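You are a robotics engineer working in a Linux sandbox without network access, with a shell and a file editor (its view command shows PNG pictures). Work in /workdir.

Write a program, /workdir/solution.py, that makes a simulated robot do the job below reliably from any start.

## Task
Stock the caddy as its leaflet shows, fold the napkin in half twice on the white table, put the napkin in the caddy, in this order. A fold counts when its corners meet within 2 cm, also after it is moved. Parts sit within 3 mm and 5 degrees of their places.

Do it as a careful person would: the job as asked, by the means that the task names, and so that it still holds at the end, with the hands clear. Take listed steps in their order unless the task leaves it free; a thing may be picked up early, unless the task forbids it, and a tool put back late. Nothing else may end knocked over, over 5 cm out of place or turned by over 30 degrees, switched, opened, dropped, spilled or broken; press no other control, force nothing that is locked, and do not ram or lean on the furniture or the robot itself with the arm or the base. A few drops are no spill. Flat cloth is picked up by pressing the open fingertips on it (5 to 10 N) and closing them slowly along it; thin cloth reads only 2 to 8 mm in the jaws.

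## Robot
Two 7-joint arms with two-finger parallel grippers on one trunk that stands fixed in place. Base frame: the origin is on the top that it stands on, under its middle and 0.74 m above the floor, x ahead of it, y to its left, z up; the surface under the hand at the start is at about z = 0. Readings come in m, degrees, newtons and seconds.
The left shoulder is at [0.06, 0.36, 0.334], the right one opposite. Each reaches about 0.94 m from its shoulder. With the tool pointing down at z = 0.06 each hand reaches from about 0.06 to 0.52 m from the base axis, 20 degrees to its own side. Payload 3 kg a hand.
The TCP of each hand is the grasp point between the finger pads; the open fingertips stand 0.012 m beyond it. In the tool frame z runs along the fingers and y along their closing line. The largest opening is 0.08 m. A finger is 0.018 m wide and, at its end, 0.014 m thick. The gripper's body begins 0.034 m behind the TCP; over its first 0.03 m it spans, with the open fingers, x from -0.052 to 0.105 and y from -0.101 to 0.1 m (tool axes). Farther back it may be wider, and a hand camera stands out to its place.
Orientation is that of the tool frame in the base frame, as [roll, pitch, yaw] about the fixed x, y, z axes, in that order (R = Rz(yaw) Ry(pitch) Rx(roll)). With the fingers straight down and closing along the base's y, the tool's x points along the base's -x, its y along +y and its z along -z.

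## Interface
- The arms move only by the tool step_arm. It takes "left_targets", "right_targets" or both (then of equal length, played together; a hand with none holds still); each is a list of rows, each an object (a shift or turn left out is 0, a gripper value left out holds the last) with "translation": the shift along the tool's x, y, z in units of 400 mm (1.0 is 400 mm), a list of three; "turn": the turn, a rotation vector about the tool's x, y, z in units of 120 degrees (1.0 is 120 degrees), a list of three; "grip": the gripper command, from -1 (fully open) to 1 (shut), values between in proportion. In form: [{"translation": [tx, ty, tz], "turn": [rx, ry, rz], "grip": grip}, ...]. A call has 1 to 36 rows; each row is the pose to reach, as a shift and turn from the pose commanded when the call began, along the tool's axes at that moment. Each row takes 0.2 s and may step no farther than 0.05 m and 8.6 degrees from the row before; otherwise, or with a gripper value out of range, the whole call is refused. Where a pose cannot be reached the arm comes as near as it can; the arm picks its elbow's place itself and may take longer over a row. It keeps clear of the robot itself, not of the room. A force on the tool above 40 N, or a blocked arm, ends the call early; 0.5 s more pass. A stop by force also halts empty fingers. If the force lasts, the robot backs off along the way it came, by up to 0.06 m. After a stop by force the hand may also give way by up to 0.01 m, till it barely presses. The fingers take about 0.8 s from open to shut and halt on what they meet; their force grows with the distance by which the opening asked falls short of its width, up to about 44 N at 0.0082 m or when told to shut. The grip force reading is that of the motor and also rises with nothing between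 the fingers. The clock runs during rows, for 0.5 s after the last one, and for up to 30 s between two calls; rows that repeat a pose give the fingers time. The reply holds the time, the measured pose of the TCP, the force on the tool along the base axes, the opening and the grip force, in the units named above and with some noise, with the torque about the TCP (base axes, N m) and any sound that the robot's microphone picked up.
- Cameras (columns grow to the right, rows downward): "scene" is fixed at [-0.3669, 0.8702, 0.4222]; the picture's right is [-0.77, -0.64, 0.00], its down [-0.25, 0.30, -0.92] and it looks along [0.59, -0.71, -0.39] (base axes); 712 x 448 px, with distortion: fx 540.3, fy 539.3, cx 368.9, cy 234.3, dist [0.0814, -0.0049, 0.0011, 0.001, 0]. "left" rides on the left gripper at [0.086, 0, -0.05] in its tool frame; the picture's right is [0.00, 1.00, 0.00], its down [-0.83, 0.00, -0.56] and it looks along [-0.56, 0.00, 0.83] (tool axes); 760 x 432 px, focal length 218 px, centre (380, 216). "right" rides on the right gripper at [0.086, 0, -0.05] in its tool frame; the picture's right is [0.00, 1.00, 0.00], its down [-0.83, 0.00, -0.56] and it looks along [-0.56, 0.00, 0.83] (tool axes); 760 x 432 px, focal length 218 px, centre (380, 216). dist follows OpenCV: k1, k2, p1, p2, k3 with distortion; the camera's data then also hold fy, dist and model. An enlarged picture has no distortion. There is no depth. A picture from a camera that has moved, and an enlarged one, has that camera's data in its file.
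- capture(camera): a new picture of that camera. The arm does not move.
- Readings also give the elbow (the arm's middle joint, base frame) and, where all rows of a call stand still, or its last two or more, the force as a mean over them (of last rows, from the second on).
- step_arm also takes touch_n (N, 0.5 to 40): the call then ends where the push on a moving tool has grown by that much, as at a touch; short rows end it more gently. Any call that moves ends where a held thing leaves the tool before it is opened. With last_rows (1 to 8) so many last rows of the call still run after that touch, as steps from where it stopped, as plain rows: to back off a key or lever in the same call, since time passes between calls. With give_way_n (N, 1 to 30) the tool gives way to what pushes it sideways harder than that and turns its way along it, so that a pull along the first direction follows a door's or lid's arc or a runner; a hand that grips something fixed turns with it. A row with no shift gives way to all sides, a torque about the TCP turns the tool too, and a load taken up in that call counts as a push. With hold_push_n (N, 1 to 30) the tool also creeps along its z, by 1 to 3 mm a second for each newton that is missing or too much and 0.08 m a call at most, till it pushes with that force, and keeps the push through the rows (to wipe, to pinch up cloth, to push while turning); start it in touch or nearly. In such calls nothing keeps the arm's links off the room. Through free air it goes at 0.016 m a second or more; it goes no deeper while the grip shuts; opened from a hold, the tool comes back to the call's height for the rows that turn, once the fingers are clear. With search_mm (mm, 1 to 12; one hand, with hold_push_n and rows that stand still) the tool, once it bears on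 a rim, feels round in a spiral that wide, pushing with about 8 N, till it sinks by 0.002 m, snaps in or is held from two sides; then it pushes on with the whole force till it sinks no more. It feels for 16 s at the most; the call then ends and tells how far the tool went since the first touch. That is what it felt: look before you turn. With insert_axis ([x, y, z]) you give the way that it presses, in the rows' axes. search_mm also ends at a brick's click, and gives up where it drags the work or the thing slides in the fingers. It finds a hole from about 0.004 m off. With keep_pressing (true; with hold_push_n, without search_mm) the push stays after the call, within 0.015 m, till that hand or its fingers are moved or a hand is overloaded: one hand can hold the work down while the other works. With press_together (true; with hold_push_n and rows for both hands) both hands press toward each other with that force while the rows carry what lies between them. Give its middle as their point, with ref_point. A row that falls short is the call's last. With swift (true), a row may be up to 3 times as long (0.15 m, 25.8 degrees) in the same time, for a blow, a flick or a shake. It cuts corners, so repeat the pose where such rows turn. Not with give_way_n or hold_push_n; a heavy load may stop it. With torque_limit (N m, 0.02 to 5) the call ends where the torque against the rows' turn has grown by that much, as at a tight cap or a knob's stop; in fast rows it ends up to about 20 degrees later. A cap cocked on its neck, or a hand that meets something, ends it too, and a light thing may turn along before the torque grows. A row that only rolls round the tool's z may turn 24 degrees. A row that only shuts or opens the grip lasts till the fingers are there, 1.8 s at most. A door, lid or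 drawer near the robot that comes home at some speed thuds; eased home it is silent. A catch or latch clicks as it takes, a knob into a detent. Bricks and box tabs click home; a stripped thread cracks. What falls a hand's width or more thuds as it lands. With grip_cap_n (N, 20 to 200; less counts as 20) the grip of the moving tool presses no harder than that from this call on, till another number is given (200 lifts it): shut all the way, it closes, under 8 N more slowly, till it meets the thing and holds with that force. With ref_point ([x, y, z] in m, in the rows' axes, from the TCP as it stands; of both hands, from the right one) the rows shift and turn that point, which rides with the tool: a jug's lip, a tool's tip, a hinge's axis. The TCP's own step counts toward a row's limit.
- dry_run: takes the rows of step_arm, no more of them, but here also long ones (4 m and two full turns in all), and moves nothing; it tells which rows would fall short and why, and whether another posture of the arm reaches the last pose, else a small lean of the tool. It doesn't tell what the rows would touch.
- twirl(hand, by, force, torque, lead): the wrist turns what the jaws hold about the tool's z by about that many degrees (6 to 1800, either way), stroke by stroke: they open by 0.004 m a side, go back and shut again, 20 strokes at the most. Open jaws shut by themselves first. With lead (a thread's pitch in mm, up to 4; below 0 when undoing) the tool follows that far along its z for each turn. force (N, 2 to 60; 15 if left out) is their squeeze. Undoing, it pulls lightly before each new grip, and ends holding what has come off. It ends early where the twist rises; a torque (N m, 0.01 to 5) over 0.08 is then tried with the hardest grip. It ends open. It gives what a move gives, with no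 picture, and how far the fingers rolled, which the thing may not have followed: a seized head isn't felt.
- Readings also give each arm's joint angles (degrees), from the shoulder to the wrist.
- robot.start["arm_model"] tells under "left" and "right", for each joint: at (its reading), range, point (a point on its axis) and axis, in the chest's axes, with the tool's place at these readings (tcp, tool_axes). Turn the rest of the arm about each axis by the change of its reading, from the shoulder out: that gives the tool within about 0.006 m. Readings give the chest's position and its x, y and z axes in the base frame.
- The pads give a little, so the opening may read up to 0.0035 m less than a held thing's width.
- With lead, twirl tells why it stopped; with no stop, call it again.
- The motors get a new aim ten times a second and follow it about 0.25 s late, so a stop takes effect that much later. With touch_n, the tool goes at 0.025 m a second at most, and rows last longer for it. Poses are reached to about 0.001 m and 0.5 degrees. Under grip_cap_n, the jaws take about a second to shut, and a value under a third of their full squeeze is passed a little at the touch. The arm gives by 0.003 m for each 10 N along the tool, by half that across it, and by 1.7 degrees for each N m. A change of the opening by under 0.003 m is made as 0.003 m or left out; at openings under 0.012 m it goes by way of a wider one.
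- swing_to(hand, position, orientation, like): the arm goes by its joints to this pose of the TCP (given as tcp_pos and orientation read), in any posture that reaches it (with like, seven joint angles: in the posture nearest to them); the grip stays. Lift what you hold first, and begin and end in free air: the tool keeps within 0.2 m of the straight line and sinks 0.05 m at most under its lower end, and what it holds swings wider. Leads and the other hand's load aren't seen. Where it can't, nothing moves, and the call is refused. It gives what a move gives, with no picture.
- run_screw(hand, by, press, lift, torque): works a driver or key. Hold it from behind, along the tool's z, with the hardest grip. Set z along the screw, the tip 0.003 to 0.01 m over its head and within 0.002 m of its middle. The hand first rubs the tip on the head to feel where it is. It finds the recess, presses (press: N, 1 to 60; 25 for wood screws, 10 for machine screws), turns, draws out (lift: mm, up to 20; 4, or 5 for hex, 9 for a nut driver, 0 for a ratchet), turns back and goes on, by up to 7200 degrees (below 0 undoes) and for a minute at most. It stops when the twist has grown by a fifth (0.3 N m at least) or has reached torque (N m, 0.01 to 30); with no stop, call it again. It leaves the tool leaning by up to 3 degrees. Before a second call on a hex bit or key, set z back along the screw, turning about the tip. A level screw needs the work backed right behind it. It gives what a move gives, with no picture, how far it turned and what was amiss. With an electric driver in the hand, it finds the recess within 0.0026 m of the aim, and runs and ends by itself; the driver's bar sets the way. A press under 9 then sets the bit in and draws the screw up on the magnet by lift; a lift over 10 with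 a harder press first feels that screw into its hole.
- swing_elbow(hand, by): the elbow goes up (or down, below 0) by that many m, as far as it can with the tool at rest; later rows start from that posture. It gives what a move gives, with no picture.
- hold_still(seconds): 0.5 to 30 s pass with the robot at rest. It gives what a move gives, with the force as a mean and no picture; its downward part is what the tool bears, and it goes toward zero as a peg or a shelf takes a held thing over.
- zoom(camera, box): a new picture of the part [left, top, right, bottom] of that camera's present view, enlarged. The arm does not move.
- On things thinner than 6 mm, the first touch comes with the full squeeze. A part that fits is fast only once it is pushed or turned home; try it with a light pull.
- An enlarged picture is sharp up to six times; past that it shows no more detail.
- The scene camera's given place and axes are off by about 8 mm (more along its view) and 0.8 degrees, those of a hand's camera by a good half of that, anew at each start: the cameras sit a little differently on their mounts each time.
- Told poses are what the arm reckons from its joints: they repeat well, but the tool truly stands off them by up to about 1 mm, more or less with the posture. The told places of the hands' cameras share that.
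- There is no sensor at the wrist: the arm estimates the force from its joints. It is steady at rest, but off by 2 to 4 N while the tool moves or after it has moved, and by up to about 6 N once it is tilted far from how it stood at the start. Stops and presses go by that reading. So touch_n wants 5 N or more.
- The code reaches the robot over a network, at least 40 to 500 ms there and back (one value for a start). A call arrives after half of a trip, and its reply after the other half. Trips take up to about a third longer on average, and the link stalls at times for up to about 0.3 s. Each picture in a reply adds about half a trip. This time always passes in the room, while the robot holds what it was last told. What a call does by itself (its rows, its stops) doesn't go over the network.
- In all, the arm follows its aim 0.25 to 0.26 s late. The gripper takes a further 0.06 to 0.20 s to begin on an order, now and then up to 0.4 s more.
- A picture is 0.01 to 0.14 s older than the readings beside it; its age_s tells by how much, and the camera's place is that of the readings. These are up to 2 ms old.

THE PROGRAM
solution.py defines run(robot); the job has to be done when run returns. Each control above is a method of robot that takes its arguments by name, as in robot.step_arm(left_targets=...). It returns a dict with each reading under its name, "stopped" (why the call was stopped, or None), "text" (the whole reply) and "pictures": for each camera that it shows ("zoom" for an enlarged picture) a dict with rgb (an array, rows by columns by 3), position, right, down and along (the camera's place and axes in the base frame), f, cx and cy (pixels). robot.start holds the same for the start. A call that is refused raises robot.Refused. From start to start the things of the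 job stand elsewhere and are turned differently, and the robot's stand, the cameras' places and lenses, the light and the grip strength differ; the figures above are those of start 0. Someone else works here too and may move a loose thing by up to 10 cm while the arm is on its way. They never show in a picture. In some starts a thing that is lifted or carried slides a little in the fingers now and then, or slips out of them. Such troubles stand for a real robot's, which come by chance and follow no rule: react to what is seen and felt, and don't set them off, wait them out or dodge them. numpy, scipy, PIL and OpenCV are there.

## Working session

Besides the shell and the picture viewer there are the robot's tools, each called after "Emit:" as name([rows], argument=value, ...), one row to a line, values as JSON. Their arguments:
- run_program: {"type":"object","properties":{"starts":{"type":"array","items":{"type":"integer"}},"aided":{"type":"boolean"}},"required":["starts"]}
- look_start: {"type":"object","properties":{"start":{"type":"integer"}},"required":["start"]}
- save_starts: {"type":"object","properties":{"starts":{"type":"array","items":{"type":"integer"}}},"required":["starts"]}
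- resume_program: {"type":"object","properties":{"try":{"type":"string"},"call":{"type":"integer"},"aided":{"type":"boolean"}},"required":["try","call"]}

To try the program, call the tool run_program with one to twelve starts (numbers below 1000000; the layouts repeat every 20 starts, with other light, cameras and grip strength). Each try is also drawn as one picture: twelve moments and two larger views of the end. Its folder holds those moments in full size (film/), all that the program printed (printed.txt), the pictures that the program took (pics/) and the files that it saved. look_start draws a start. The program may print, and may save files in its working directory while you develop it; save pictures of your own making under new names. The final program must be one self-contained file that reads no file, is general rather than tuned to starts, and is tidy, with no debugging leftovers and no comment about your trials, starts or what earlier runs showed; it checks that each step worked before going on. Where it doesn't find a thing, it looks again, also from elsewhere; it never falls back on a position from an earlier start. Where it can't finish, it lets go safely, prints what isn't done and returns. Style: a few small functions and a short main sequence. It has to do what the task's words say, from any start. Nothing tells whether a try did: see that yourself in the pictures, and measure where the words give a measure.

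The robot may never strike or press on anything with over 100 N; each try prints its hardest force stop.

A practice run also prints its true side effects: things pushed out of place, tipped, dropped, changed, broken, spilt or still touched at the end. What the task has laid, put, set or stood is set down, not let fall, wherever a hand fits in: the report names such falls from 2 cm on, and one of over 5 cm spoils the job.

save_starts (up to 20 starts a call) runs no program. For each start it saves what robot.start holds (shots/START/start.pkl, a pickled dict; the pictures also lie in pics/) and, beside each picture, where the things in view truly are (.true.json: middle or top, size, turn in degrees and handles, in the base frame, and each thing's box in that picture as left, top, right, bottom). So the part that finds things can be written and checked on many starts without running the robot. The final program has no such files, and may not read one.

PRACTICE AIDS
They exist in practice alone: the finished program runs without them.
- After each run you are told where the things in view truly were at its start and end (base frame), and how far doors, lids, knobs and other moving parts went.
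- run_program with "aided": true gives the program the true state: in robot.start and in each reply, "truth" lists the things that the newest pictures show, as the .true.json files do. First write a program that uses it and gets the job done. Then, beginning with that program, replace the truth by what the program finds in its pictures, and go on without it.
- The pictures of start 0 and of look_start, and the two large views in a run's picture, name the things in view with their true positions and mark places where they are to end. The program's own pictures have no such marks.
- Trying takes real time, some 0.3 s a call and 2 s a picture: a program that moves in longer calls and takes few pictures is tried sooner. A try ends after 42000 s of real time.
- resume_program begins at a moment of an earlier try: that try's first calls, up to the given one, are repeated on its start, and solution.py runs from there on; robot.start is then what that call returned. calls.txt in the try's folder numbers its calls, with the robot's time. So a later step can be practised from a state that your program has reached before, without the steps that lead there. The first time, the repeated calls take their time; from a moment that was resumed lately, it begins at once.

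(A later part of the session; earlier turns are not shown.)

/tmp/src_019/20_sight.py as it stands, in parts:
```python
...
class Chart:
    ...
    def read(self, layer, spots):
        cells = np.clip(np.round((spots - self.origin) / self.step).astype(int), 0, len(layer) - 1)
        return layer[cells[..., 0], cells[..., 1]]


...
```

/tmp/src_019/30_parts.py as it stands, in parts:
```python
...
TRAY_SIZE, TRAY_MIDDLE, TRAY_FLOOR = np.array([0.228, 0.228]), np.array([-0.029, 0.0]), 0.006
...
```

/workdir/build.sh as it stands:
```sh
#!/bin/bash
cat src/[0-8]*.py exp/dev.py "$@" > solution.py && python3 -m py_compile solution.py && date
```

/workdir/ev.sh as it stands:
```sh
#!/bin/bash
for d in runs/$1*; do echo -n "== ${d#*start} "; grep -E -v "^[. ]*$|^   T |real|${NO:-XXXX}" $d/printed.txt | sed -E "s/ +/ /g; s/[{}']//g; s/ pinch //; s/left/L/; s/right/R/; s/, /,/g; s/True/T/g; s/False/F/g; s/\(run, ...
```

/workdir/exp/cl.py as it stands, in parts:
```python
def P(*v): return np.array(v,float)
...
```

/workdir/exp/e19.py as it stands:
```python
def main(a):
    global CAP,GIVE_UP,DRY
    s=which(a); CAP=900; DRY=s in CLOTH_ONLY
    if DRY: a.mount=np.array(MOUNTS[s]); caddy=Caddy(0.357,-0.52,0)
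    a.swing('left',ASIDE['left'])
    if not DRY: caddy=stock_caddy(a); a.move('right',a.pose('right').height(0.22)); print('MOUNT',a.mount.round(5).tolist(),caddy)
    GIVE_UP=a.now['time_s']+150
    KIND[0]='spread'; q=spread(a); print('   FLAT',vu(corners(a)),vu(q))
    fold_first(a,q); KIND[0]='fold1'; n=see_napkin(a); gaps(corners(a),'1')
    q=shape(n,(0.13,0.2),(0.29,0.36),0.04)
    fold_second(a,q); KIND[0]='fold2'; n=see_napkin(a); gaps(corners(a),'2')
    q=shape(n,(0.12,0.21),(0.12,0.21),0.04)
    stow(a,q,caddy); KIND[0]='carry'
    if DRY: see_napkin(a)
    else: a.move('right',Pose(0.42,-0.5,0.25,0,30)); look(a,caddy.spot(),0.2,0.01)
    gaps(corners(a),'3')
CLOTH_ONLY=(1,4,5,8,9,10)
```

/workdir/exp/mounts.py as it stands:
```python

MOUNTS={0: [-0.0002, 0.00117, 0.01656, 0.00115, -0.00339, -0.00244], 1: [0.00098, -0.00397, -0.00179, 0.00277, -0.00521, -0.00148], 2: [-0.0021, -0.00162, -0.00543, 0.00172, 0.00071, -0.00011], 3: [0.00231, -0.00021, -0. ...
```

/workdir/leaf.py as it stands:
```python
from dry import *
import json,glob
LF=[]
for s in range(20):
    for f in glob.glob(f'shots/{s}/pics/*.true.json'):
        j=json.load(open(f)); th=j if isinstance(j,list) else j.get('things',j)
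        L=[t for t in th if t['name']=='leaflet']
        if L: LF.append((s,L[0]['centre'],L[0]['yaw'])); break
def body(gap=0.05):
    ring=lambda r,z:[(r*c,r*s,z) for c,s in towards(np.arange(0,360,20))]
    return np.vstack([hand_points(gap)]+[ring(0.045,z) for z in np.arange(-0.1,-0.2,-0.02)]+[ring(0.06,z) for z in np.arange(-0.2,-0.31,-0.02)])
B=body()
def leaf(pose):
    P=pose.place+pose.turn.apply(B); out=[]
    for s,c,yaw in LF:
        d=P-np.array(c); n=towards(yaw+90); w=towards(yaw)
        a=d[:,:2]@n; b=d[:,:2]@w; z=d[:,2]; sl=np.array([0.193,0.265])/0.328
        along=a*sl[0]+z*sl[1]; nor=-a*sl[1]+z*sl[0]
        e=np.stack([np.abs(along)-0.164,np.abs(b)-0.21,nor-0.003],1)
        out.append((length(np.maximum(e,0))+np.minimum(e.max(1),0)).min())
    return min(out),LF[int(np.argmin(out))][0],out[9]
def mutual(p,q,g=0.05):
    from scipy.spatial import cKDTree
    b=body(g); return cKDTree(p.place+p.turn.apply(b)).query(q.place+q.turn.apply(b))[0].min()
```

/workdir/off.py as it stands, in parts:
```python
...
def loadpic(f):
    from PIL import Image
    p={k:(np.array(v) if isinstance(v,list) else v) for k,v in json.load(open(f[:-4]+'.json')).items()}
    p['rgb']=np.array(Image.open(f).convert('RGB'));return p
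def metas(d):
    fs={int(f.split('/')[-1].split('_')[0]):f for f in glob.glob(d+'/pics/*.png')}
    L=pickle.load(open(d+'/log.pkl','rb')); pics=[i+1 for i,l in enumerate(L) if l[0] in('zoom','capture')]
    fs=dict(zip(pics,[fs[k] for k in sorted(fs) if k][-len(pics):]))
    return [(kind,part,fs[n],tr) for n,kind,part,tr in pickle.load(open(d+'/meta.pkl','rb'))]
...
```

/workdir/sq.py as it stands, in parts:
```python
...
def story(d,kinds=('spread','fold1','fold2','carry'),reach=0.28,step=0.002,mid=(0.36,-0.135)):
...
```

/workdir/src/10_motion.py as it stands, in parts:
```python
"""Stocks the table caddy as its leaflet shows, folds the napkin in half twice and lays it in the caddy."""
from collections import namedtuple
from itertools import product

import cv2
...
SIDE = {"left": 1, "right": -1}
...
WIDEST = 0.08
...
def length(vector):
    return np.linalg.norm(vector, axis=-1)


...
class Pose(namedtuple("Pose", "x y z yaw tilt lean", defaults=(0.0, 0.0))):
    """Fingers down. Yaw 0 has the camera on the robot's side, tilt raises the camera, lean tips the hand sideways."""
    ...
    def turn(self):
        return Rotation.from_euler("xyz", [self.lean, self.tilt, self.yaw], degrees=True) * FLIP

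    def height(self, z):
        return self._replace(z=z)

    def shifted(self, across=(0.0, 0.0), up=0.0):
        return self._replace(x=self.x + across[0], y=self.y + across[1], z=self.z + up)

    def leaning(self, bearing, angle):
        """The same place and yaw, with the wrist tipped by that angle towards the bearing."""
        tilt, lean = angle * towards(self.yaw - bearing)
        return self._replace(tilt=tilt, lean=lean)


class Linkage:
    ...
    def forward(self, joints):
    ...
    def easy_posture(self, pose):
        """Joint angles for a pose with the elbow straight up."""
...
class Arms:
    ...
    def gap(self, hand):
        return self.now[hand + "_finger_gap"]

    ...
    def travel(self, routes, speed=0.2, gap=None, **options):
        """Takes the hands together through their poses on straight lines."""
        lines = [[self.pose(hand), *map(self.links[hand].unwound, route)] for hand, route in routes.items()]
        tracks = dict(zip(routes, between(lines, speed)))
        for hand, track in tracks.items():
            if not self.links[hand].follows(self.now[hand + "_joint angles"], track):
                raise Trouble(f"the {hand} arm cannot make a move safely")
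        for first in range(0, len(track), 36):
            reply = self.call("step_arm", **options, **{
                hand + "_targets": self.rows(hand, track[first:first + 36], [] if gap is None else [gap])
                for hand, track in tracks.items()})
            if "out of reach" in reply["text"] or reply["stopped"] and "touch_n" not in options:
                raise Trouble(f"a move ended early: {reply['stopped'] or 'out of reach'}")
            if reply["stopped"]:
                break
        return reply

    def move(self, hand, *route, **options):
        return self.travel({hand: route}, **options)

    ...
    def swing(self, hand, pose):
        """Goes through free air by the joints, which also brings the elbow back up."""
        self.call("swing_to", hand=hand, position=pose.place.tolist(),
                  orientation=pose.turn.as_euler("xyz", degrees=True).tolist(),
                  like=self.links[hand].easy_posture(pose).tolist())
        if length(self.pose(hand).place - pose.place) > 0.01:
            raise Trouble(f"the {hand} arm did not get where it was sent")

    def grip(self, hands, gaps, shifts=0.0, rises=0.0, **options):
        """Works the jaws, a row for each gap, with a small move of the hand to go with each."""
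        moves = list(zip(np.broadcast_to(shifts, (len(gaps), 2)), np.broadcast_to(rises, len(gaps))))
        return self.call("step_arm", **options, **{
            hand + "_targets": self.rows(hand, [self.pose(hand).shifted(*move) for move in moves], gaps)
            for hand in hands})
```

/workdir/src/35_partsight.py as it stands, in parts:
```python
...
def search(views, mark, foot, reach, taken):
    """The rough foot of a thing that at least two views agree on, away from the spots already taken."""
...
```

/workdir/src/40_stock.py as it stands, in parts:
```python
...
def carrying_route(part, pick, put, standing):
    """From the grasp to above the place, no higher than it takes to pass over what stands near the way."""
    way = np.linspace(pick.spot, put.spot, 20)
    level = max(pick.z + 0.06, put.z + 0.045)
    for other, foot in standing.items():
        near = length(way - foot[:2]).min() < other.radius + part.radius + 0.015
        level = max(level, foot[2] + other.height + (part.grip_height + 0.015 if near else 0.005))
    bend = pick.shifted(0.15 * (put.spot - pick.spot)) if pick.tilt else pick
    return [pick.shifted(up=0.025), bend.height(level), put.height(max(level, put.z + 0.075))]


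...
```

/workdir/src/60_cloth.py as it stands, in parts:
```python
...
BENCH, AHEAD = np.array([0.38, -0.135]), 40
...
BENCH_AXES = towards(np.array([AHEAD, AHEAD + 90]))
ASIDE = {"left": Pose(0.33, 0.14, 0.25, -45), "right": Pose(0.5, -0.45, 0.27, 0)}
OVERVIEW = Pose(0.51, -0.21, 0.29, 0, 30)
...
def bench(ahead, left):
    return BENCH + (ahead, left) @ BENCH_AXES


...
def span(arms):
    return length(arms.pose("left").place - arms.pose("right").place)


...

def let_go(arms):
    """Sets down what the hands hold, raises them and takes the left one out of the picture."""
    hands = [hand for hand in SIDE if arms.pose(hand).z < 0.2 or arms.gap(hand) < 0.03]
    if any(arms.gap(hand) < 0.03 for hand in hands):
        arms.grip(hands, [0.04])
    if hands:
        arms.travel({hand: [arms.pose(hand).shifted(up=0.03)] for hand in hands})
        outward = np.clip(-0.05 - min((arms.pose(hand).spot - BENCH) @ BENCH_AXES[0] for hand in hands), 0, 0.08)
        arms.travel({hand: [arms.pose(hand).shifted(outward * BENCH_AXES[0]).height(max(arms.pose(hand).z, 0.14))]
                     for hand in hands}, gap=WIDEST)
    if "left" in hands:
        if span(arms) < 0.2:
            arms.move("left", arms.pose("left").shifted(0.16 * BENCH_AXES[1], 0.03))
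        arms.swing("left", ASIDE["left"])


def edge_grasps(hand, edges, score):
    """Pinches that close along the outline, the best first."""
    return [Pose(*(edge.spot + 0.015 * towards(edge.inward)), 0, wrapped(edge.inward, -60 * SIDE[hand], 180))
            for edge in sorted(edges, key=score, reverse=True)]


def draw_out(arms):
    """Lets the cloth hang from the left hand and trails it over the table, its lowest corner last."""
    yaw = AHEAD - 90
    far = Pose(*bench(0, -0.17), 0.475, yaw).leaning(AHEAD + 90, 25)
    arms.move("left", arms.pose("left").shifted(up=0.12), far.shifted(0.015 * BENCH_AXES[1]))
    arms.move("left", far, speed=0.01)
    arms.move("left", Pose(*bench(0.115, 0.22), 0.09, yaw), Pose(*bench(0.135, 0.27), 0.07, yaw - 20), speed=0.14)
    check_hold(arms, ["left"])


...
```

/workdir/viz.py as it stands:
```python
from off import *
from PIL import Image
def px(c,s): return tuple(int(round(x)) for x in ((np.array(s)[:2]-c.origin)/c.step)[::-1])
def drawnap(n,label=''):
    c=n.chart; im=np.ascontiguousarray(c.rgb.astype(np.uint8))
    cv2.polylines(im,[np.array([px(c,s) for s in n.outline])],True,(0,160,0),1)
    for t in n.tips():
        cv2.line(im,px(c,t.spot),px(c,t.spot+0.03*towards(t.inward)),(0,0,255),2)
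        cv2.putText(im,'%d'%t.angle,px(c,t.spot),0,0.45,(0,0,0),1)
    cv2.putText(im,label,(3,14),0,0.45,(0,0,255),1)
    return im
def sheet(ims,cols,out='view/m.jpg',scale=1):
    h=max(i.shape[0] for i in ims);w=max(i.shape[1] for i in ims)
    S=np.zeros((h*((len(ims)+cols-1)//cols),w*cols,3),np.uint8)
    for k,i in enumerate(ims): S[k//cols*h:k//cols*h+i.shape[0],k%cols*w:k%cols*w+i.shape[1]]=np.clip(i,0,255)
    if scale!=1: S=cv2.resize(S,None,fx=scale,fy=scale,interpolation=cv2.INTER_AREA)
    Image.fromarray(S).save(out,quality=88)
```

View /workdir/view/m.jpg

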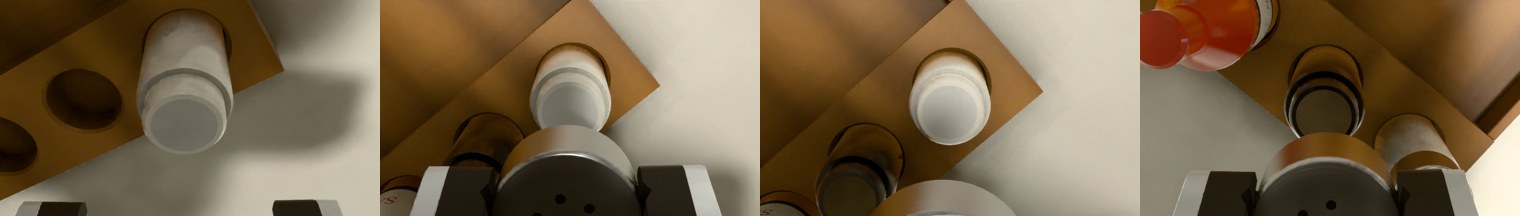

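```bash
cd /workdir; python3 - <<EOF
import re
def sub(f,a,b):
    s=open(f).read(); assert s.count(a)==1,(f,a,s.count(a)); open(f,'w').write(s.replace(a,b))
sub('src/40_stock.py','''    return [pick.shifted(up=0.025), bend.height(level), put.height(max(level, put.z + 0.075))]''',
'''    lookout = put.z + (0.075 if part.seat == TRAY_FLOOR else 0.1)
    return [pick.shifted(up=0.025), bend.height(level), put.height(max(level, lookout))]''')
sub('src/60_cloth.py','"right": Pose(0.5, -0.45, 0.27, 0)','"right": Pose(0.5, -0.5, 0.24, 0)')
sub('src/60_cloth.py','bench(0, -0.17), 0.475','bench(0.01, -0.165), 0.475')
sub('src/10_motion.py','from collections import namedtuple\n','from collections import namedtuple\nfrom contextlib import suppress\n')
s=open('src/60_cloth.py').read()
a=s.index('def let_go'); b=s.index('def edge_grasps')
s=s[:a]+'''def let_go(arms):
    """Sets down what the hands hold, raises them and takes the left one out of the picture."""
    holding = [hand for hand in SIDE if arms.gap(hand) < 0.03]
    aloft = {hand: [arms.pose(hand).height(0.07)] for hand in holding if arms.pose(hand).z > 0.08}
    with suppress(Trouble):
        arms.travel(aloft, speed=0.12)
    if holding:
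        arms.grip(holding, [0.04], rises=0.004)
    low = {hand: arms.pose(hand) for hand in SIDE if arms.pose(hand).z < 0.12}
    outward = np.clip(max([0, *((BENCH - pose.spot) @ BENCH_AXES[0] - 0.05 for pose in low.values())]), 0, 0.08)
    arms.travel({hand: [pose.shifted(up=0.03), pose.shifted(outward * BENCH_AXES[0]).height(0.15)]
                 for hand, pose in low.items()})
    if span(arms) < 0.2:
        arms.move("left", arms.pose("left").shifted(0.16 * BENCH_AXES[1], 0.03))
    if length(arms.pose("left").place - ASIDE["left"].place) > 0.01:
        arms.swing("left", ASIDE["left"])


'''+s[b:]
open('src/60_cloth.py','w').write(s)
sub('src/10_motion.py','''        lines = [[self.pose(hand), *map''','''        if not routes:
            return None
        lines = [[self.pose(hand), *map''')
EOF
./build.sh exp/mounts.py exp/cl.py exp/e19.py
python3 - <<EOF
from leaf import *
for R in (Pose(0.5,-0.45,0.27,0),ASIDE['right']):
  for L in (Pose(*bench(0,-0.17),0.475,-50).leaning(130,25),Pose(0.479,-0.25,0.459,-50).leaning(130,21),Pose(*bench(0.07,-0.17),0.485,-50).leaning(130,25),Pose(*bench(0.01,-0.165),0.475,-50).leaning(130,25)):
    q=LK['right'].easy_posture(R); P=LK['right'].forward(q)[3]
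    seg=np.vstack([np.linspace(P[i],P[i+1],30) for i in range(2,6)])
    pts=L.place+L.turn.apply(B)
    print(round(mutual(L,R),3), round(length(pts[:,None]-seg).min(),3),end=' | ')
  print(P[3])
EOF
```

```text
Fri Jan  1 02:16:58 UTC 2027
0.07 0.097 | 0.091 0.103 | 0.097 0.158 | 0.078 0.108 | [ 0.07 -0.36  0.66]
0.114 0.135 | 0.129 0.139 | 0.147 0.2 | 0.123 0.145 | [ 0.1  -0.37  0.66]
```

```bash
cd /workdir; cat > sub.py <<EOF
def sub(f,a,b):
    s=open(f).read(); assert s.count(a)==1,(f,a,s.count(a)); open(f,'w').write(s.replace(a,b))
def subf(f,name,new):
    import re
    s=open(f).read(); a=s.index('def '+name+'('); m=re.search(r'\n\n\n(?=\S)',s[a:]); b=a+m.start() if m else len(s)
    open(f,'w').write(s[:a]+new.strip('\n')+(s[b:] if m else '\n'))
EOF
python3 - <<EOF
from sub import *
sub('src/60_cloth.py','''    arms.travel({hand: [pose.shifted(up=0.03), pose.shifted(outward * BENCH_AXES[0]).height(0.15)]
                 for hand, pose in low.items()})
''','''    arms.travel({hand: [pose.height(0.05)] for hand, pose in low.items() if pose.z < 0.04})
    arms.travel({hand: [pose.shifted(up=0.04), pose.shifted(outward * BENCH_AXES[0]).height(0.15)]
                 for hand, pose in low.items()}, gap=WIDEST)
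''')
sub('exp/e19.py',"a.move('right',a.pose('right').height(0.22))","a.move('right',a.pose('right').height(0.22),gap=WIDEST)")
EOF
./build.sh exp/mounts.py exp/cl.py exp/e19.py
```

```text
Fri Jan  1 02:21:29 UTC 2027
```

Emit:
run_program(starts=[1,4,5,8,9,10], aided=true)

```text
start 1: the program ran to its end; ended at 136 s after 78 calls; force stops 0; side effects: none; picture: runs/035_start1/film.png
truly, at the start (base frame, m): white salt shaker middle [0.402, -0.447, 0.04], turned 90.0 degrees; black pepper shaker middle [0.402, -0.52, 0.04], turned 90.0 degrees; hot sauce bottle middle [0.402, -0.593, 0.064], turned -90.0 degrees; honey pot middle [0.328, -0.56, 0.031], turned 90.0 degrees; honey pot lid middle [0.328, -0.48, 0.021], turned 90.0 degrees; steel shaker cap middle [0.254, -0.447, 0.014], turned 90.0 degrees; steel shaker cap middle [0.254, -0.52, 0.014], turned 90.0 degrees; black sauce cap middle [0.254, -0.593, 0.015], turned 90.0 degrees; napkin middle [0.411, -0.239, 0.024], its own corners [[0.364, -0.354, 0.004], [0.411, -0.261, 0.001], [0.502, -0.132, 0.001], [0.342, -0.228, 0.006]], 22% lying open; white table top [0.365, -0.085, 0.0], turned -90.0 degrees; caddy top [0.328, -0.52, 0.006], turned -90.0 degrees; wooden table caddy middle [0.357, -0.52, 0.011], turned -90.0 degrees; leaflet middle [0.632, 0.268, 0.133], turned -95.0 degrees
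truly, at the end (base frame, m): white salt shaker middle [0.402, -0.447, 0.04], turned 90.0 degrees; black pepper shaker middle [0.402, -0.52, 0.04], turned 90.0 degrees; hot sauce bottle middle [0.402, -0.593, 0.064], turned -90.0 degrees; honey pot middle [0.328, -0.56, 0.031], turned 90.0 degrees; honey pot lid middle [0.328, -0.48, 0.021], turned 90.0 degrees; steel shaker cap middle [0.254, -0.447, 0.014], turned 90.0 degrees; steel shaker cap middle [0.254, -0.52, 0.014], turned 90.0 degrees; napkin middle [0.375, -0.219, 0.007], its own corners [[0.513, -0.33, 0.002], [0.484, -0.183, 0.001], [0.176, -0.1, 0.006], [0.384, -0.293, 0.002]], 42% lying open; white table top [0.365, -0.085, 0.0], turned -90.0 degrees; caddy top [0.328, -0.52, 0.006], turned -90.0 degrees; blue shorts middle [0.334, 0.352, 0.04], its own corners (two of the hem, then the upper outer ends) [[0.391, 0.168, 0.034], [0.407, 0.186, 0.042], [0.487, 0.3, 0.033], [0.487, 0.289, 0.042]], the middle of its top edge [0.495, 0.48, 0.048], 33% lying open; folded beige shorts middle [0.346, 0.325, 0.024], turned -89.0 degrees; folded grey shorts middle [0.338, 0.322, 0.008], turned -91.0 degrees; wooden table caddy middle [0.357, -0.52, 0.011], turned -90.0 degrees; leaflet middle [0.632, 0.268, 0.133], turned -95.0 degrees

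start 4: the program ran to its end; ended at 140 s after 66 calls; force stops 0; side effects: tc napkin is still touched; picture: runs/035_start4/film.png
truly, at the start (base frame, m): white salt shaker middle [0.402, -0.447, 0.04], turned 90.0 degrees; black pepper shaker middle [0.402, -0.52, 0.04], turned 90.0 degrees; hot sauce bottle middle [0.402, -0.593, 0.064], turned -90.0 degrees; honey pot middle [0.328, -0.56, 0.031], turned 90.0 degrees; honey pot lid middle [0.328, -0.48, 0.021], turned 90.0 degrees; steel shaker cap middle [0.254, -0.447, 0.014], turned 90.0 degrees; steel shaker cap middle [0.254, -0.52, 0.014], turned 90.0 degrees; black sauce cap middle [0.254, -0.593, 0.015], turned 90.0 degrees; napkin middle [0.411, -0.239, 0.024], its own corners [[0.364, -0.354, 0.004], [0.411, -0.261, 0.001], [0.502, -0.132, 0.001], [0.342, -0.228, 0.006]], 22% lying open; white table top [0.365, -0.085, 0.0], turned -90.0 degrees; caddy top [0.328, -0.52, 0.006], turned -90.0 degrees; wooden table caddy middle [0.357, -0.52, 0.011], turned -90.0 degrees; leaflet middle [0.649, 0.197, 0.133], turned -92.0 degrees
truly, at the end (base frame, m): white salt shaker middle [0.401, -0.446, 0.04], turned 96.0 degrees; black pepper shaker middle [0.402, -0.52, 0.04], turned 90.0 degrees; hot sauce bottle middle [0.402, -0.593, 0.064], turned -90.0 degrees; honey pot middle [0.328, -0.56, 0.031], turned 90.0 degrees; honey pot lid middle [0.328, -0.48, 0.021], turned 90.0 degrees; steel shaker cap middle [0.254, -0.447, 0.014], turned 90.0 degrees; steel shaker cap middle [0.254, -0.52, 0.014], turned 90.0 degrees; black sauce cap middle [0.254, -0.593, 0.015], turned 90.0 degrees; napkin middle [0.39, -0.148, 0.004], its own corners [[0.551, -0.203, 0.001],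 [0.347, -0.007, 0.001], [0.36, 0.016, 0.001], [0.545, -0.192, 0.001]], 44% lying open; white table top [0.365, -0.085, 0.0], turned -90.0 degrees; caddy top [0.328, -0.52, 0.006], turned -90.0 degrees; wooden table caddy middle [0.357, -0.52, 0.011], turned -90.0 degrees; leaflet middle [0.649, 0.197, 0.133], turned -92.0 degrees

start 5: the program ran to its end; ended at 247 s after 113 calls; force stops 0; side effects: none; picture: runs/035_start5/film.png
truly, at the start (base frame, m): white salt shaker middle [0.402, -0.447, 0.04], turned 90.0 degrees; black pepper shaker middle [0.402, -0.52, 0.04], turned 90.0 degrees; hot sauce bottle middle [0.402, -0.593, 0.064], turned -90.0 degrees; honey pot middle [0.328, -0.56, 0.031], turned 90.0 degrees; honey pot lid middle [0.328, -0.48, 0.021], turned 90.0 degrees; steel shaker cap middle [0.254, -0.447, 0.014], turned 90.0 degrees; steel shaker cap middle [0.254, -0.52, 0.014], turned 90.0 degrees; black sauce cap middle [0.254, -0.593, 0.015], turned 90.0 degrees; napkin middle [0.411, -0.239, 0.024], its own corners [[0.364, -0.354, 0.004], [0.411, -0.261, 0.001], [0.502, -0.132, 0.001], [0.342, -0.228, 0.006]], 22% lying open; white table top [0.365, -0.085, 0.0], turned -90.0 degrees; caddy top [0.328, -0.52, 0.006], turned -90.0 degrees; wooden table caddy middle [0.357, -0.52, 0.011], turned -90.0 degrees; leaflet middle [0.651, 0.173, 0.133], turned -89.0 degrees
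truly, at the end (base frame, m): white salt shaker middle [0.4, -0.456, 0.04], turned 99.0 degrees; black pepper shaker middle [0.404, -0.529, 0.04], turned 92.0 degrees; hot sauce bottle middle [0.407, -0.602, 0.064], turned -88.0 degrees; honey pot middle [0.332, -0.572, 0.031], turned 92.0 degrees; honey pot lid middle [0.329, -0.492, 0.021], turned 92.0 degrees; steel shaker cap middle [0.254, -0.462, 0.014], turned 92.0 degrees; steel shaker cap middle [0.256, -0.534, 0.014], turned 92.0 degrees; black sauce cap middle [0.259, -0.607, 0.015], turned 92.0 degrees; napkin middle [0.333, -0.303, 0.005], its own corners [[0.437, -0.253, 0.001], [0.426, -0.247, 0.001], [0.435, -0.258, 0.003], [0.388, -0.297, 0.001]], 26% lying open; white table top [0.365, -0.085, 0.0], turned -90.0 degrees; caddy top [0.33, -0.532, 0.006], turned -88.0 degrees; blue shorts middle [0.334, 0.352, 0.04], its own corners (two of the hem, then the upper outer ends) [[0.391, 0.168, 0.034], [0.407, 0.186, 0.042], [0.487, 0.3, 0.033], [0.487, 0.289, 0.042]], the middle of its top edge [0.495, 0.48, 0.048], 33% lying open; folded beige shorts middle [0.346, 0.325, 0.024], turned -89.0 degrees; folded grey shorts middle [0.338, 0.322, 0.008], turned -91.0 degrees; leaflet middle [0.651, 0.173, 0.133], turned -89.0 degrees; wooden table caddy middle [0.359, -0.531, 0.011], turned -88.0 degrees

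start 8: the program ran to its end; ended at 184 s after 80 calls; force stops 0; side effects: tc napkin is still touched; picture: runs/035_start8/film.png
truly, at the start (base frame, m): white salt shaker middle [0.402, -0.447, 0.04], turned 90.0 degrees; black pepper shaker middle [0.402, -0.52, 0.04], turned 90.0 degrees; hot sauce bottle middle [0.402, -0.593, 0.064], turned -90.0 degrees; honey pot middle [0.328, -0.56, 0.031], turned 90.0 degrees; honey pot lid middle [0.328, -0.48, 0.021], turned 90.0 degrees; steel shaker cap middle [0.254, -0.447, 0.014], turned 90.0 degrees; black sauce cap middle [0.254, -0.593, 0.015], turned 90.0 degrees; napkin middle [0.411, -0.239, 0.024], its own corners [[0.364, -0.354, 0.004], [0.411, -0.261, 0.001], [0.502, -0.132, 0.001], [0.342, -0.228, 0.006]], 22% lying open; white table top [0.365, -0.085, 0.0], turned -90.0 degrees; caddy top [0.328, -0.52, 0.006], turned -90.0 degrees; wooden table caddy middle [0.357, -0.52, 0.011], turned -90.0 degrees; leaflet middle [0.66, 0.186, 0.133], turned -88.0 degrees
truly, at the end (base frame, m): white salt shaker middle [0.401, -0.449, 0.04], turned 98.0 degrees; black pepper shaker middle [0.402, -0.52, 0.04], turned 90.0 degrees; hot sauce bottle middle [0.402, -0.593, 0.064], turned -90.0 degrees; honey pot middle [0.328, -0.56, 0.031], turned 90.0 degrees; honey pot lid middle [0.328, -0.48, 0.021], turned 90.0 degrees; steel shaker cap middle [0.254, -0.447, 0.014], turned 90.0 degrees; steel shaker cap middle [0.254, -0.52, 0.014], turned 90.0 degrees; black sauce cap middle [0.254, -0.593, 0.015], turned 90.0 degrees; napkin middle [0.398, -0.149, 0.003], its own corners [[0.561, -0.204, 0.001], [0.374, 0.013, 0.004], [0.36, 0.024, 0.001], [0.55, -0.213, 0.002]],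 48% lying open; white table top [0.365, -0.085, 0.0], turned -90.0 degrees; caddy top [0.328, -0.52, 0.006], turned -90.0 degrees; wooden table caddy middle [0.357, -0.52, 0.011], turned -90.0 degrees; leaflet middle [0.66, 0.186, 0.133], turned -88.0 degrees

start 9: the program ran to its end; ended at 156 s after 67 calls; force stops 0; side effects: none; picture: runs/035_start9/film.png
truly, at the start (base frame, m): white salt shaker middle [0.402, -0.447, 0.04], turned 90.0 degrees; black pepper shaker middle [0.402, -0.52, 0.04], turned 90.0 degrees; hot sauce bottle middle [0.402, -0.593, 0.064], turned -90.0 degrees; honey pot middle [0.328, -0.56, 0.031], turned 90.0 degrees; honey pot lid middle [0.328, -0.48, 0.021], turned 90.0 degrees; steel shaker cap middle [0.254, -0.447, 0.014], turned 90.0 degrees; steel shaker cap middle [0.254, -0.52, 0.014], turned 90.0 degrees; napkin middle [0.411, -0.239, 0.024], its own corners [[0.364, -0.354, 0.004], [0.411, -0.261, 0.001], [0.502, -0.132, 0.001], [0.342, -0.228, 0.006]], 22% lying open; white table top [0.365, -0.085, 0.0], turned -90.0 degrees; caddy top [0.328, -0.52, 0.006], turned -90.0 degrees; wooden table caddy middle [0.357, -0.52, 0.011], turned -90.0 degrees; leaflet middle [0.626, 0.28, 0.133], turned -89.0 degrees
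truly, at the end (base frame, m): white salt shaker middle [0.402, -0.447, 0.04], turned 90.0 degrees; black pepper shaker middle [0.402, -0.52, 0.04], turned 90.0 degrees; hot sauce bottle middle [0.402, -0.593, 0.064], turned -90.0 degrees; honey pot middle [0.328, -0.56, 0.031], turned 90.0 degrees; honey pot lid middle [0.328, -0.48, 0.021], turned 90.0 degrees; steel shaker cap middle [0.254, -0.447, 0.014], turned 90.0 degrees; steel shaker cap middle [0.254, -0.52, 0.014], turned 90.0 degrees; black sauce cap middle [0.254, -0.593, 0.015], turned 90.0 degrees; napkin middle [0.359, 0.032, 0.014], its own corners [[0.411, 0.129, 0.001], [0.344, 0.002, 0.001], [0.297, 0.187, 0.037], [0.391, -0.01, 0.001]], 27% lying open; white table top [0.365, -0.085, 0.0], turned -90.0 degrees; caddy top [0.328, -0.52, 0.006], turned -90.0 degrees; blue shorts middle [0.334, 0.352, 0.04], its own corners (two of the hem, then the upper outer ends) [[0.391, 0.168, 0.034], [0.407, 0.186, 0.042], [0.487, 0.3, 0.033], [0.487, 0.289, 0.042]], the middle of its top edge [0.495, 0.48, 0.048], 33% lying open; folded beige shorts middle [0.346, 0.325, 0.024], turned -89.0 degrees; folded grey shorts middle [0.338, 0.322, 0.008], turned -91.0 degrees; leaflet middle [0.626, 0.28, 0.133], turned -89.0 degrees; wooden table caddy middle [0.357, -0.52, 0.011], turned -90.0 degrees

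start 10: the program ran to its end; ended at 171 s after 76 calls; force stops 0; side effects: none; picture: runs/035_start10/film.png
truly, at the start (base frame, m): white salt shaker middle [0.402, -0.447, 0.04], turned 90.0 degrees; black pepper shaker middle [0.402, -0.52, 0.04], turned 90.0 degrees; hot sauce bottle middle [0.402, -0.593, 0.064], turned -90.0 degrees; honey pot middle [0.328, -0.56, 0.031], turned 90.0 degrees; honey pot lid middle [0.328, -0.48, 0.021], turned 90.0 degrees; steel shaker cap middle [0.254, -0.447, 0.014], turned 90.0 degrees; steel shaker cap middle [0.254, -0.52, 0.014], turned 90.0 degrees; black sauce cap middle [0.254, -0.593, 0.015], turned 90.0 degrees; napkin middle [0.411, -0.239, 0.024], its own corners [[0.364, -0.354, 0.004], [0.411, -0.261, 0.001], [0.502, -0.132, 0.001], [0.342, -0.228, 0.006]], 22% lying open; white table top [0.365, -0.085, 0.0], turned -90.0 degrees; caddy top [0.328, -0.52, 0.006], turned -90.0 degrees; wooden table caddy middle [0.357, -0.52, 0.011], turned -90.0 degrees
truly, at the end (base frame, m): white salt shaker middle [0.402, -0.447, 0.04], turned 90.0 degrees; black pepper shaker middle [0.402, -0.52, 0.04], turned 90.0 degrees; hot sauce bottle middle [0.402, -0.593, 0.064], turned -90.0 degrees; honey pot middle [0.328, -0.56, 0.031], turned 90.0 degrees; honey pot lid middle [0.328, -0.48, 0.021], turned 90.0 degrees; steel shaker cap middle [0.254, -0.447, 0.014], turned 90.0 degrees; steel shaker cap middle [0.254, -0.52, 0.014], turned 90.0 degrees; black sauce cap middle [0.254, -0.593, 0.015], turned 90.0 degrees; napkin middle [0.359, -0.171, 0.009], its own corners [[0.294, -0.227, 0.001], [0.418, -0.042, 0.002], [0.394, -0.046, 0.001], [0.274, -0.153, 0.001]], 32% lying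 open; white table top [0.365, -0.085, 0.0], turned -90.0 degrees; caddy top [0.328, -0.52, 0.006], turned -90.0 degrees; blue shorts middle [0.334, 0.352, 0.04], its own corners (two of the hem, then the upper outer ends) [[0.391, 0.168, 0.034], [0.407, 0.186, 0.042], [0.487, 0.3, 0.033], [0.487, 0.289, 0.042]], the middle of its top edge [0.495, 0.48, 0.048], 33% lying open; folded beige shorts middle [0.346, 0.325, 0.024], turned -89.0 degrees; folded grey shorts middle [0.338, 0.322, 0.008], turned -91.0 degrees; leaflet middle [0.64, 0.301, 0.133], turned -91.0 degrees; wooden table caddy middle [0.357, -0.52, 0.011], turned -90.0 degrees
```

```bash
cd /workdir; X=1500 ./ev.sh 035; rm -f view/m.jpg; python3 - <<EOF
from sq import *
rows=[story(d) for d in sorted(glob.glob('runs/035_*'))]
n=max(map(len,rows)); print([len(r) for r in rows])
sheet([i for r in rows for i in r+[r[0]*0]*(n-len(r))],n,scale=0.72)
EOF
```

```text
== 1  A0.22;(L,[51,-68],-155,0,0.0021) 22 ;(R,[18,38],99,7,0.0027) 46 ;(R,[54,-8],58,0,0.0018) 63 ; taut 0.305 [-2,4]; A0.41;TROUBLE swing_to was refused: it found no way there; nothing moved; A0.41;TROUBLE swing_to was refused: it found no way there; nothing moved; A0.41;TROUBLE swing_to was refused: it found no way there; nothing moved; A0.41;TROUBLE swing_to was refused: it found no way there; nothing moved; A0.41;TROUBLE swing_to was refused: it found no way there; nothing moved; A0.41;TROUBLE swing_to was refused: it found no way there; nothing moved; A0.41;TROUBLE swing_to was refused: it found no way there; nothing moved; A0.41;TROUBLE swing_to was refused: it found no way there; nothing moved; A0.41;TROUBLE swing_to was refused: it found no way there; nothing moved; A0.41;TROUBLE swing_to was refused: it found no way there; nothing moved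; A0.41;TROUBLE swing_to was refused: it found no way there; nothing moved;EXC Trouble(the napkin would not lie open) [(main,1060),(spread,916)];

== 10  A0.21;(L,[55,-81],-17,0,0.002) 20 ;(R,[-2,17],-14,14,0.002) 46 ; taut 0.341 [-4,5]; A0.53;(R,[-23,-220],-71,0,0.002) (L,[77,28],-71,0,0.002) 83 ; taut 0.295 [-3,3]; shape [267,324,276,330] [0,1,1,2]; FLAT [[-100,-185],[123,-165],[124,160],[-105,143]] [[-130,-189],[136,-170],[137,154],[-139,142]];(R,[-30,-168],-46,4,0.002) (L,[-27,133],-47,0,0.002) 117 ; GAPS 1 01: 117,23: 102; shape [192,326,176,342] [7,12,5,2];(L,[77,-12],40,33,0.002) 147 ; R 0.0018; GAPS 2 03: 76,12: 24; shape [182,161,249,188] [7,8,1,37];EXC TypeError("NoneType object is not subscriptable") [(main,1065),(stow,961)];

== 4  A0.21;(L,[51,-66],-155,0,0.0019) 18 ;(R,[36,16],72,0,0.0017) 42 ; taut 0.297 [-5,1]; shape [299,323,317,312] [4,5,28,5]; A0.89;(R,[105,-191],-55,0,0.0021) (L,[124,75],-55,0,0.0021) 74 ; taut 0.286 [-3,1]; shape [294,325,286,302] [1,6,5,7]; FLAT [[-104,-178],[-105,125],[123,180],[161,-141]] [[-134,-175],[159,-149],[132,175],[-150,127]];(R,[-7,-150],-45,0,0.0019) (L,[-29,133],-40,0,0.0023) 109 ; GAPS 1 03: 10,12: 27; shape [166,336,165,304] [1,2,12,5];(L,[52,-14],41,33,0.0021) 134 ; R 0.0;EXC Trouble(the napkin is not between the fingers) [(main,1063),(fold_second,949),(check_hold,733)];

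== 5  A0.21;(L,[50,-67],-155,0,0.002) 19 ;(R,[74,-64],-18,0,0.0022) 46 ; taut 0.421 [-4,3]; A0.46;(L,[-68,142],-88,0,0.002) 79 ;(R,[37,5],65,0,0.0014) 106 ; taut 0.302 [-3,4]; shape [235,334,218,323] [6,5,22,5]; A0.68;(R,[37,-175],-48,0,0.002) (L,[24,127],-48,0,0.002) 139 ; taut 0.314 [-3,2]; shape [286,321,269,335] [4,6,2,4]; FLAT [[-81,-188],[-88,146],[149,176],[176,-137]] [[-109,-187],[174,-146],[141,173],[-127,147]];(R,[9,-156],-42,0,0.002) (L,[-22,143],-45,0,0.002) 170 ; GAPS 1 03: 15,12: 8; shape [162,338,167,332] [2,2,3,0];(L,[57,-27],41,33,0.0023) 199 ; R 0.005; GAPS 2 01: 12,02: 7,03: 66,12: 15,13: 62,23: 67; shape [164,173,164,159] [0,7,5,0];(R,[5,-99],39,20,0.0023) 236 ; GAPS 3 01: 12,02: 5,03: 65,12: 14,13: 62,23: 61;

== 8  A0.21;(L,[50,-67],-155,0,0.0021) 19 ;(R,[47,14],61,0,0.0024) 46 ; taut 0.302 [-3,4]; A0.66;(R,[-14,-243],-76,0,0.0021) (L,[88,-34],-76,0,0.0018) 79 ; taut 0.251 [0,2]; shape [248,326,296,327] [0,2,4,6]; A0.81;(R,[86,-146],-57,0,0.0024) (L,[120,140],-57,0,0.0021) 115 ; taut 0.303 [-1,2]; shape [296,331,292,327] [3,4,3,2]; FLAT [[129,-215],[152,113],[-107,145],[-145,-171]] [[-163,-187],[131,-217],[157,113],[-135,138]];(R,[-31,-186],-56,0,0.0021) (L,[-9,113],-55,0,0.0021) 149 ; GAPS 1 03: 12,12: 12; shape [167,338,164,333] [0,2,9,3];(L,[59,-23],40,33,0.0024) 176 ; R 0.0;EXC Trouble(the napkin is not between the fingers) [(main,1063),(fold_second,949),(check_hold,733)];

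== 9  A0.21;(L,[52,-66],-154,0,0.002) 19 ;(R,[112,1],19,0,0.0022) 45 ; taut 0.308 [-4,6]; A0.37;(L,[3,-110],-9,0,0.002) 80 ;(R,[-39,62],35,19,0.0024) 105 ; taut 0.333 [-1,5]; A0.46;(L,[50,37],-116,0,0.0022) 138 ;! napkin cannot be pinched where it lies; A0.26;EXC RuntimeError(no spread) [(main,1060),(spread,902)];

[14, 6, 5, 9, 6, 7]
```

View /workdir/view/m.jpg

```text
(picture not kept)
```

```bash
cd /workdir; rm -f view/m.jpg; grep -h "T hang1\|T pinch2\|T both\|T hang2\|T laid2\|T fold\|T gate\|T pinch3" runs/035_start{10,4,5,8}/printed.txt; python3 - <<EOF
from sq import *
ims=[]
for s in (10,4,5,8):
    m=[x for x in metas(f'runs/035_start{s}') if x[0] in('hang1','pinch2','both','hang2')]
    r=[cv2.resize(loadpic(x[2])['rgb'][:,80:680],None,fx=0.8,fy=0.8) for x in m]
    ims+=r+[r[0]*0]*(4-len(r))
sheet(ims,4)
EOF
```

```text
   T hang1 [[38, -198], [39, -171], [26, 153], [26, 135]] z [68  6 23 51] open 0.12 top 0.199
   T fold1 [[-28, -193], [87, -171], [89, 159], [-11, 136]] z [1 1 1 1] open 0.57 top 0.017
   T pinch2 [[-28, -193], [116, -151], [105, 135], [-10, 135]] z [1 1 1 1] open 0.55 top 0.022
   T both [[-31, -191], [114, -150], [91, 133], [-24, 125]] z [1 1 1 1] open 0.52 top 0.024
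   T hang2 [[-117, -52], [80, 0], [61, -2], [-102, 17]] z [ 1 37 35 14] open 0.11 top 0.201
   T laid2 [[-125, -15], [89, 47], [68, 59], [-94, 55]] z [1 2 1 1] open 0.3 top 0.039
   T fold2 [[-125, -15], [89, 47], [68, 59], [-93, 54]] z [1 2 1 1] open 0.32 top 0.038
   T hang1 [[27, -187], [5, 130], [34, 144], [47, -174]] z [29 48 42 32] open 0.12 top 0.199
   T fold1 [[74, -182], [37, 136], [61, 150], [78, -172]] z [1 1 1 1] open 0.48 top 0.023
   T pinch2 [[90, -162], [57, 119], [82, 129], [93, -149]] z [1 1 1 1] open 0.44 top 0.023
   T both [[87, -162], [57, 119], [82, 129], [90, -150]] z [1 1 1 1] open 0.44 top 0.026
   T hang1 [[8, -194], [13, 132], [37, 145], [40, -181]] z [32 41 33 34] open 0.08 top 0.198
   T fold1 [[75, -196], [73, 138], [77, 146], [78, -181]] z [1 1 1 5] open 0.51 top 0.016
   T pinch2 [[93, -176], [91, 115], [98, 119], [94, -157]] z [1 1 1 5] open 0.47 top 0.022
   T both [[91, -177], [86, 116], [91, 121], [93, -158]] z [1 1 1 5] open 0.45 top 0.021
   T hang2 [[99, -8], [84, -4], [97, 23], [86, -30]] z [33 39 41 54] open 0.09 top 0.199
   T laid2 [[84, 56], [72, 56], [83, 60], [55, -4]] z [ 1  1 11  3] open 0.24 top 0.03
   T fold2 [[83, 56], [70, 56], [85, 56], [55, -4]] z [1 1 8 2] open 0.26 top 0.025
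   T pinch3 [[85, 58], [73, 57], [84, 53], [57, -2]] z [1 1 4 2] open 0.24 top 0.032
   T gate [[-34, -127], [-40, -115], [-44, -125], [-100, -130]] z [1 1 4 1] open 0.22 top 0.076
   T hang1 [[22, -192], [28, 137], [7, 145], [20, -174]] z [33 35 33 40] open 0.1 top 0.198
   T fold1 [[76, -191], [73, 138], [71, 150], [70, -181]] z [6 5 1 3] open 0.51 top 0.015
   T pinch2 [[94, -169], [91, 117], [87, 135], [80, -169]] z [1 4 1 2] open 0.48 top 0.025
   T both [[94, -169], [91, 117], [87, 135], [80, -169]] z [1 4 1 2] open 0.48 top 0.025
```

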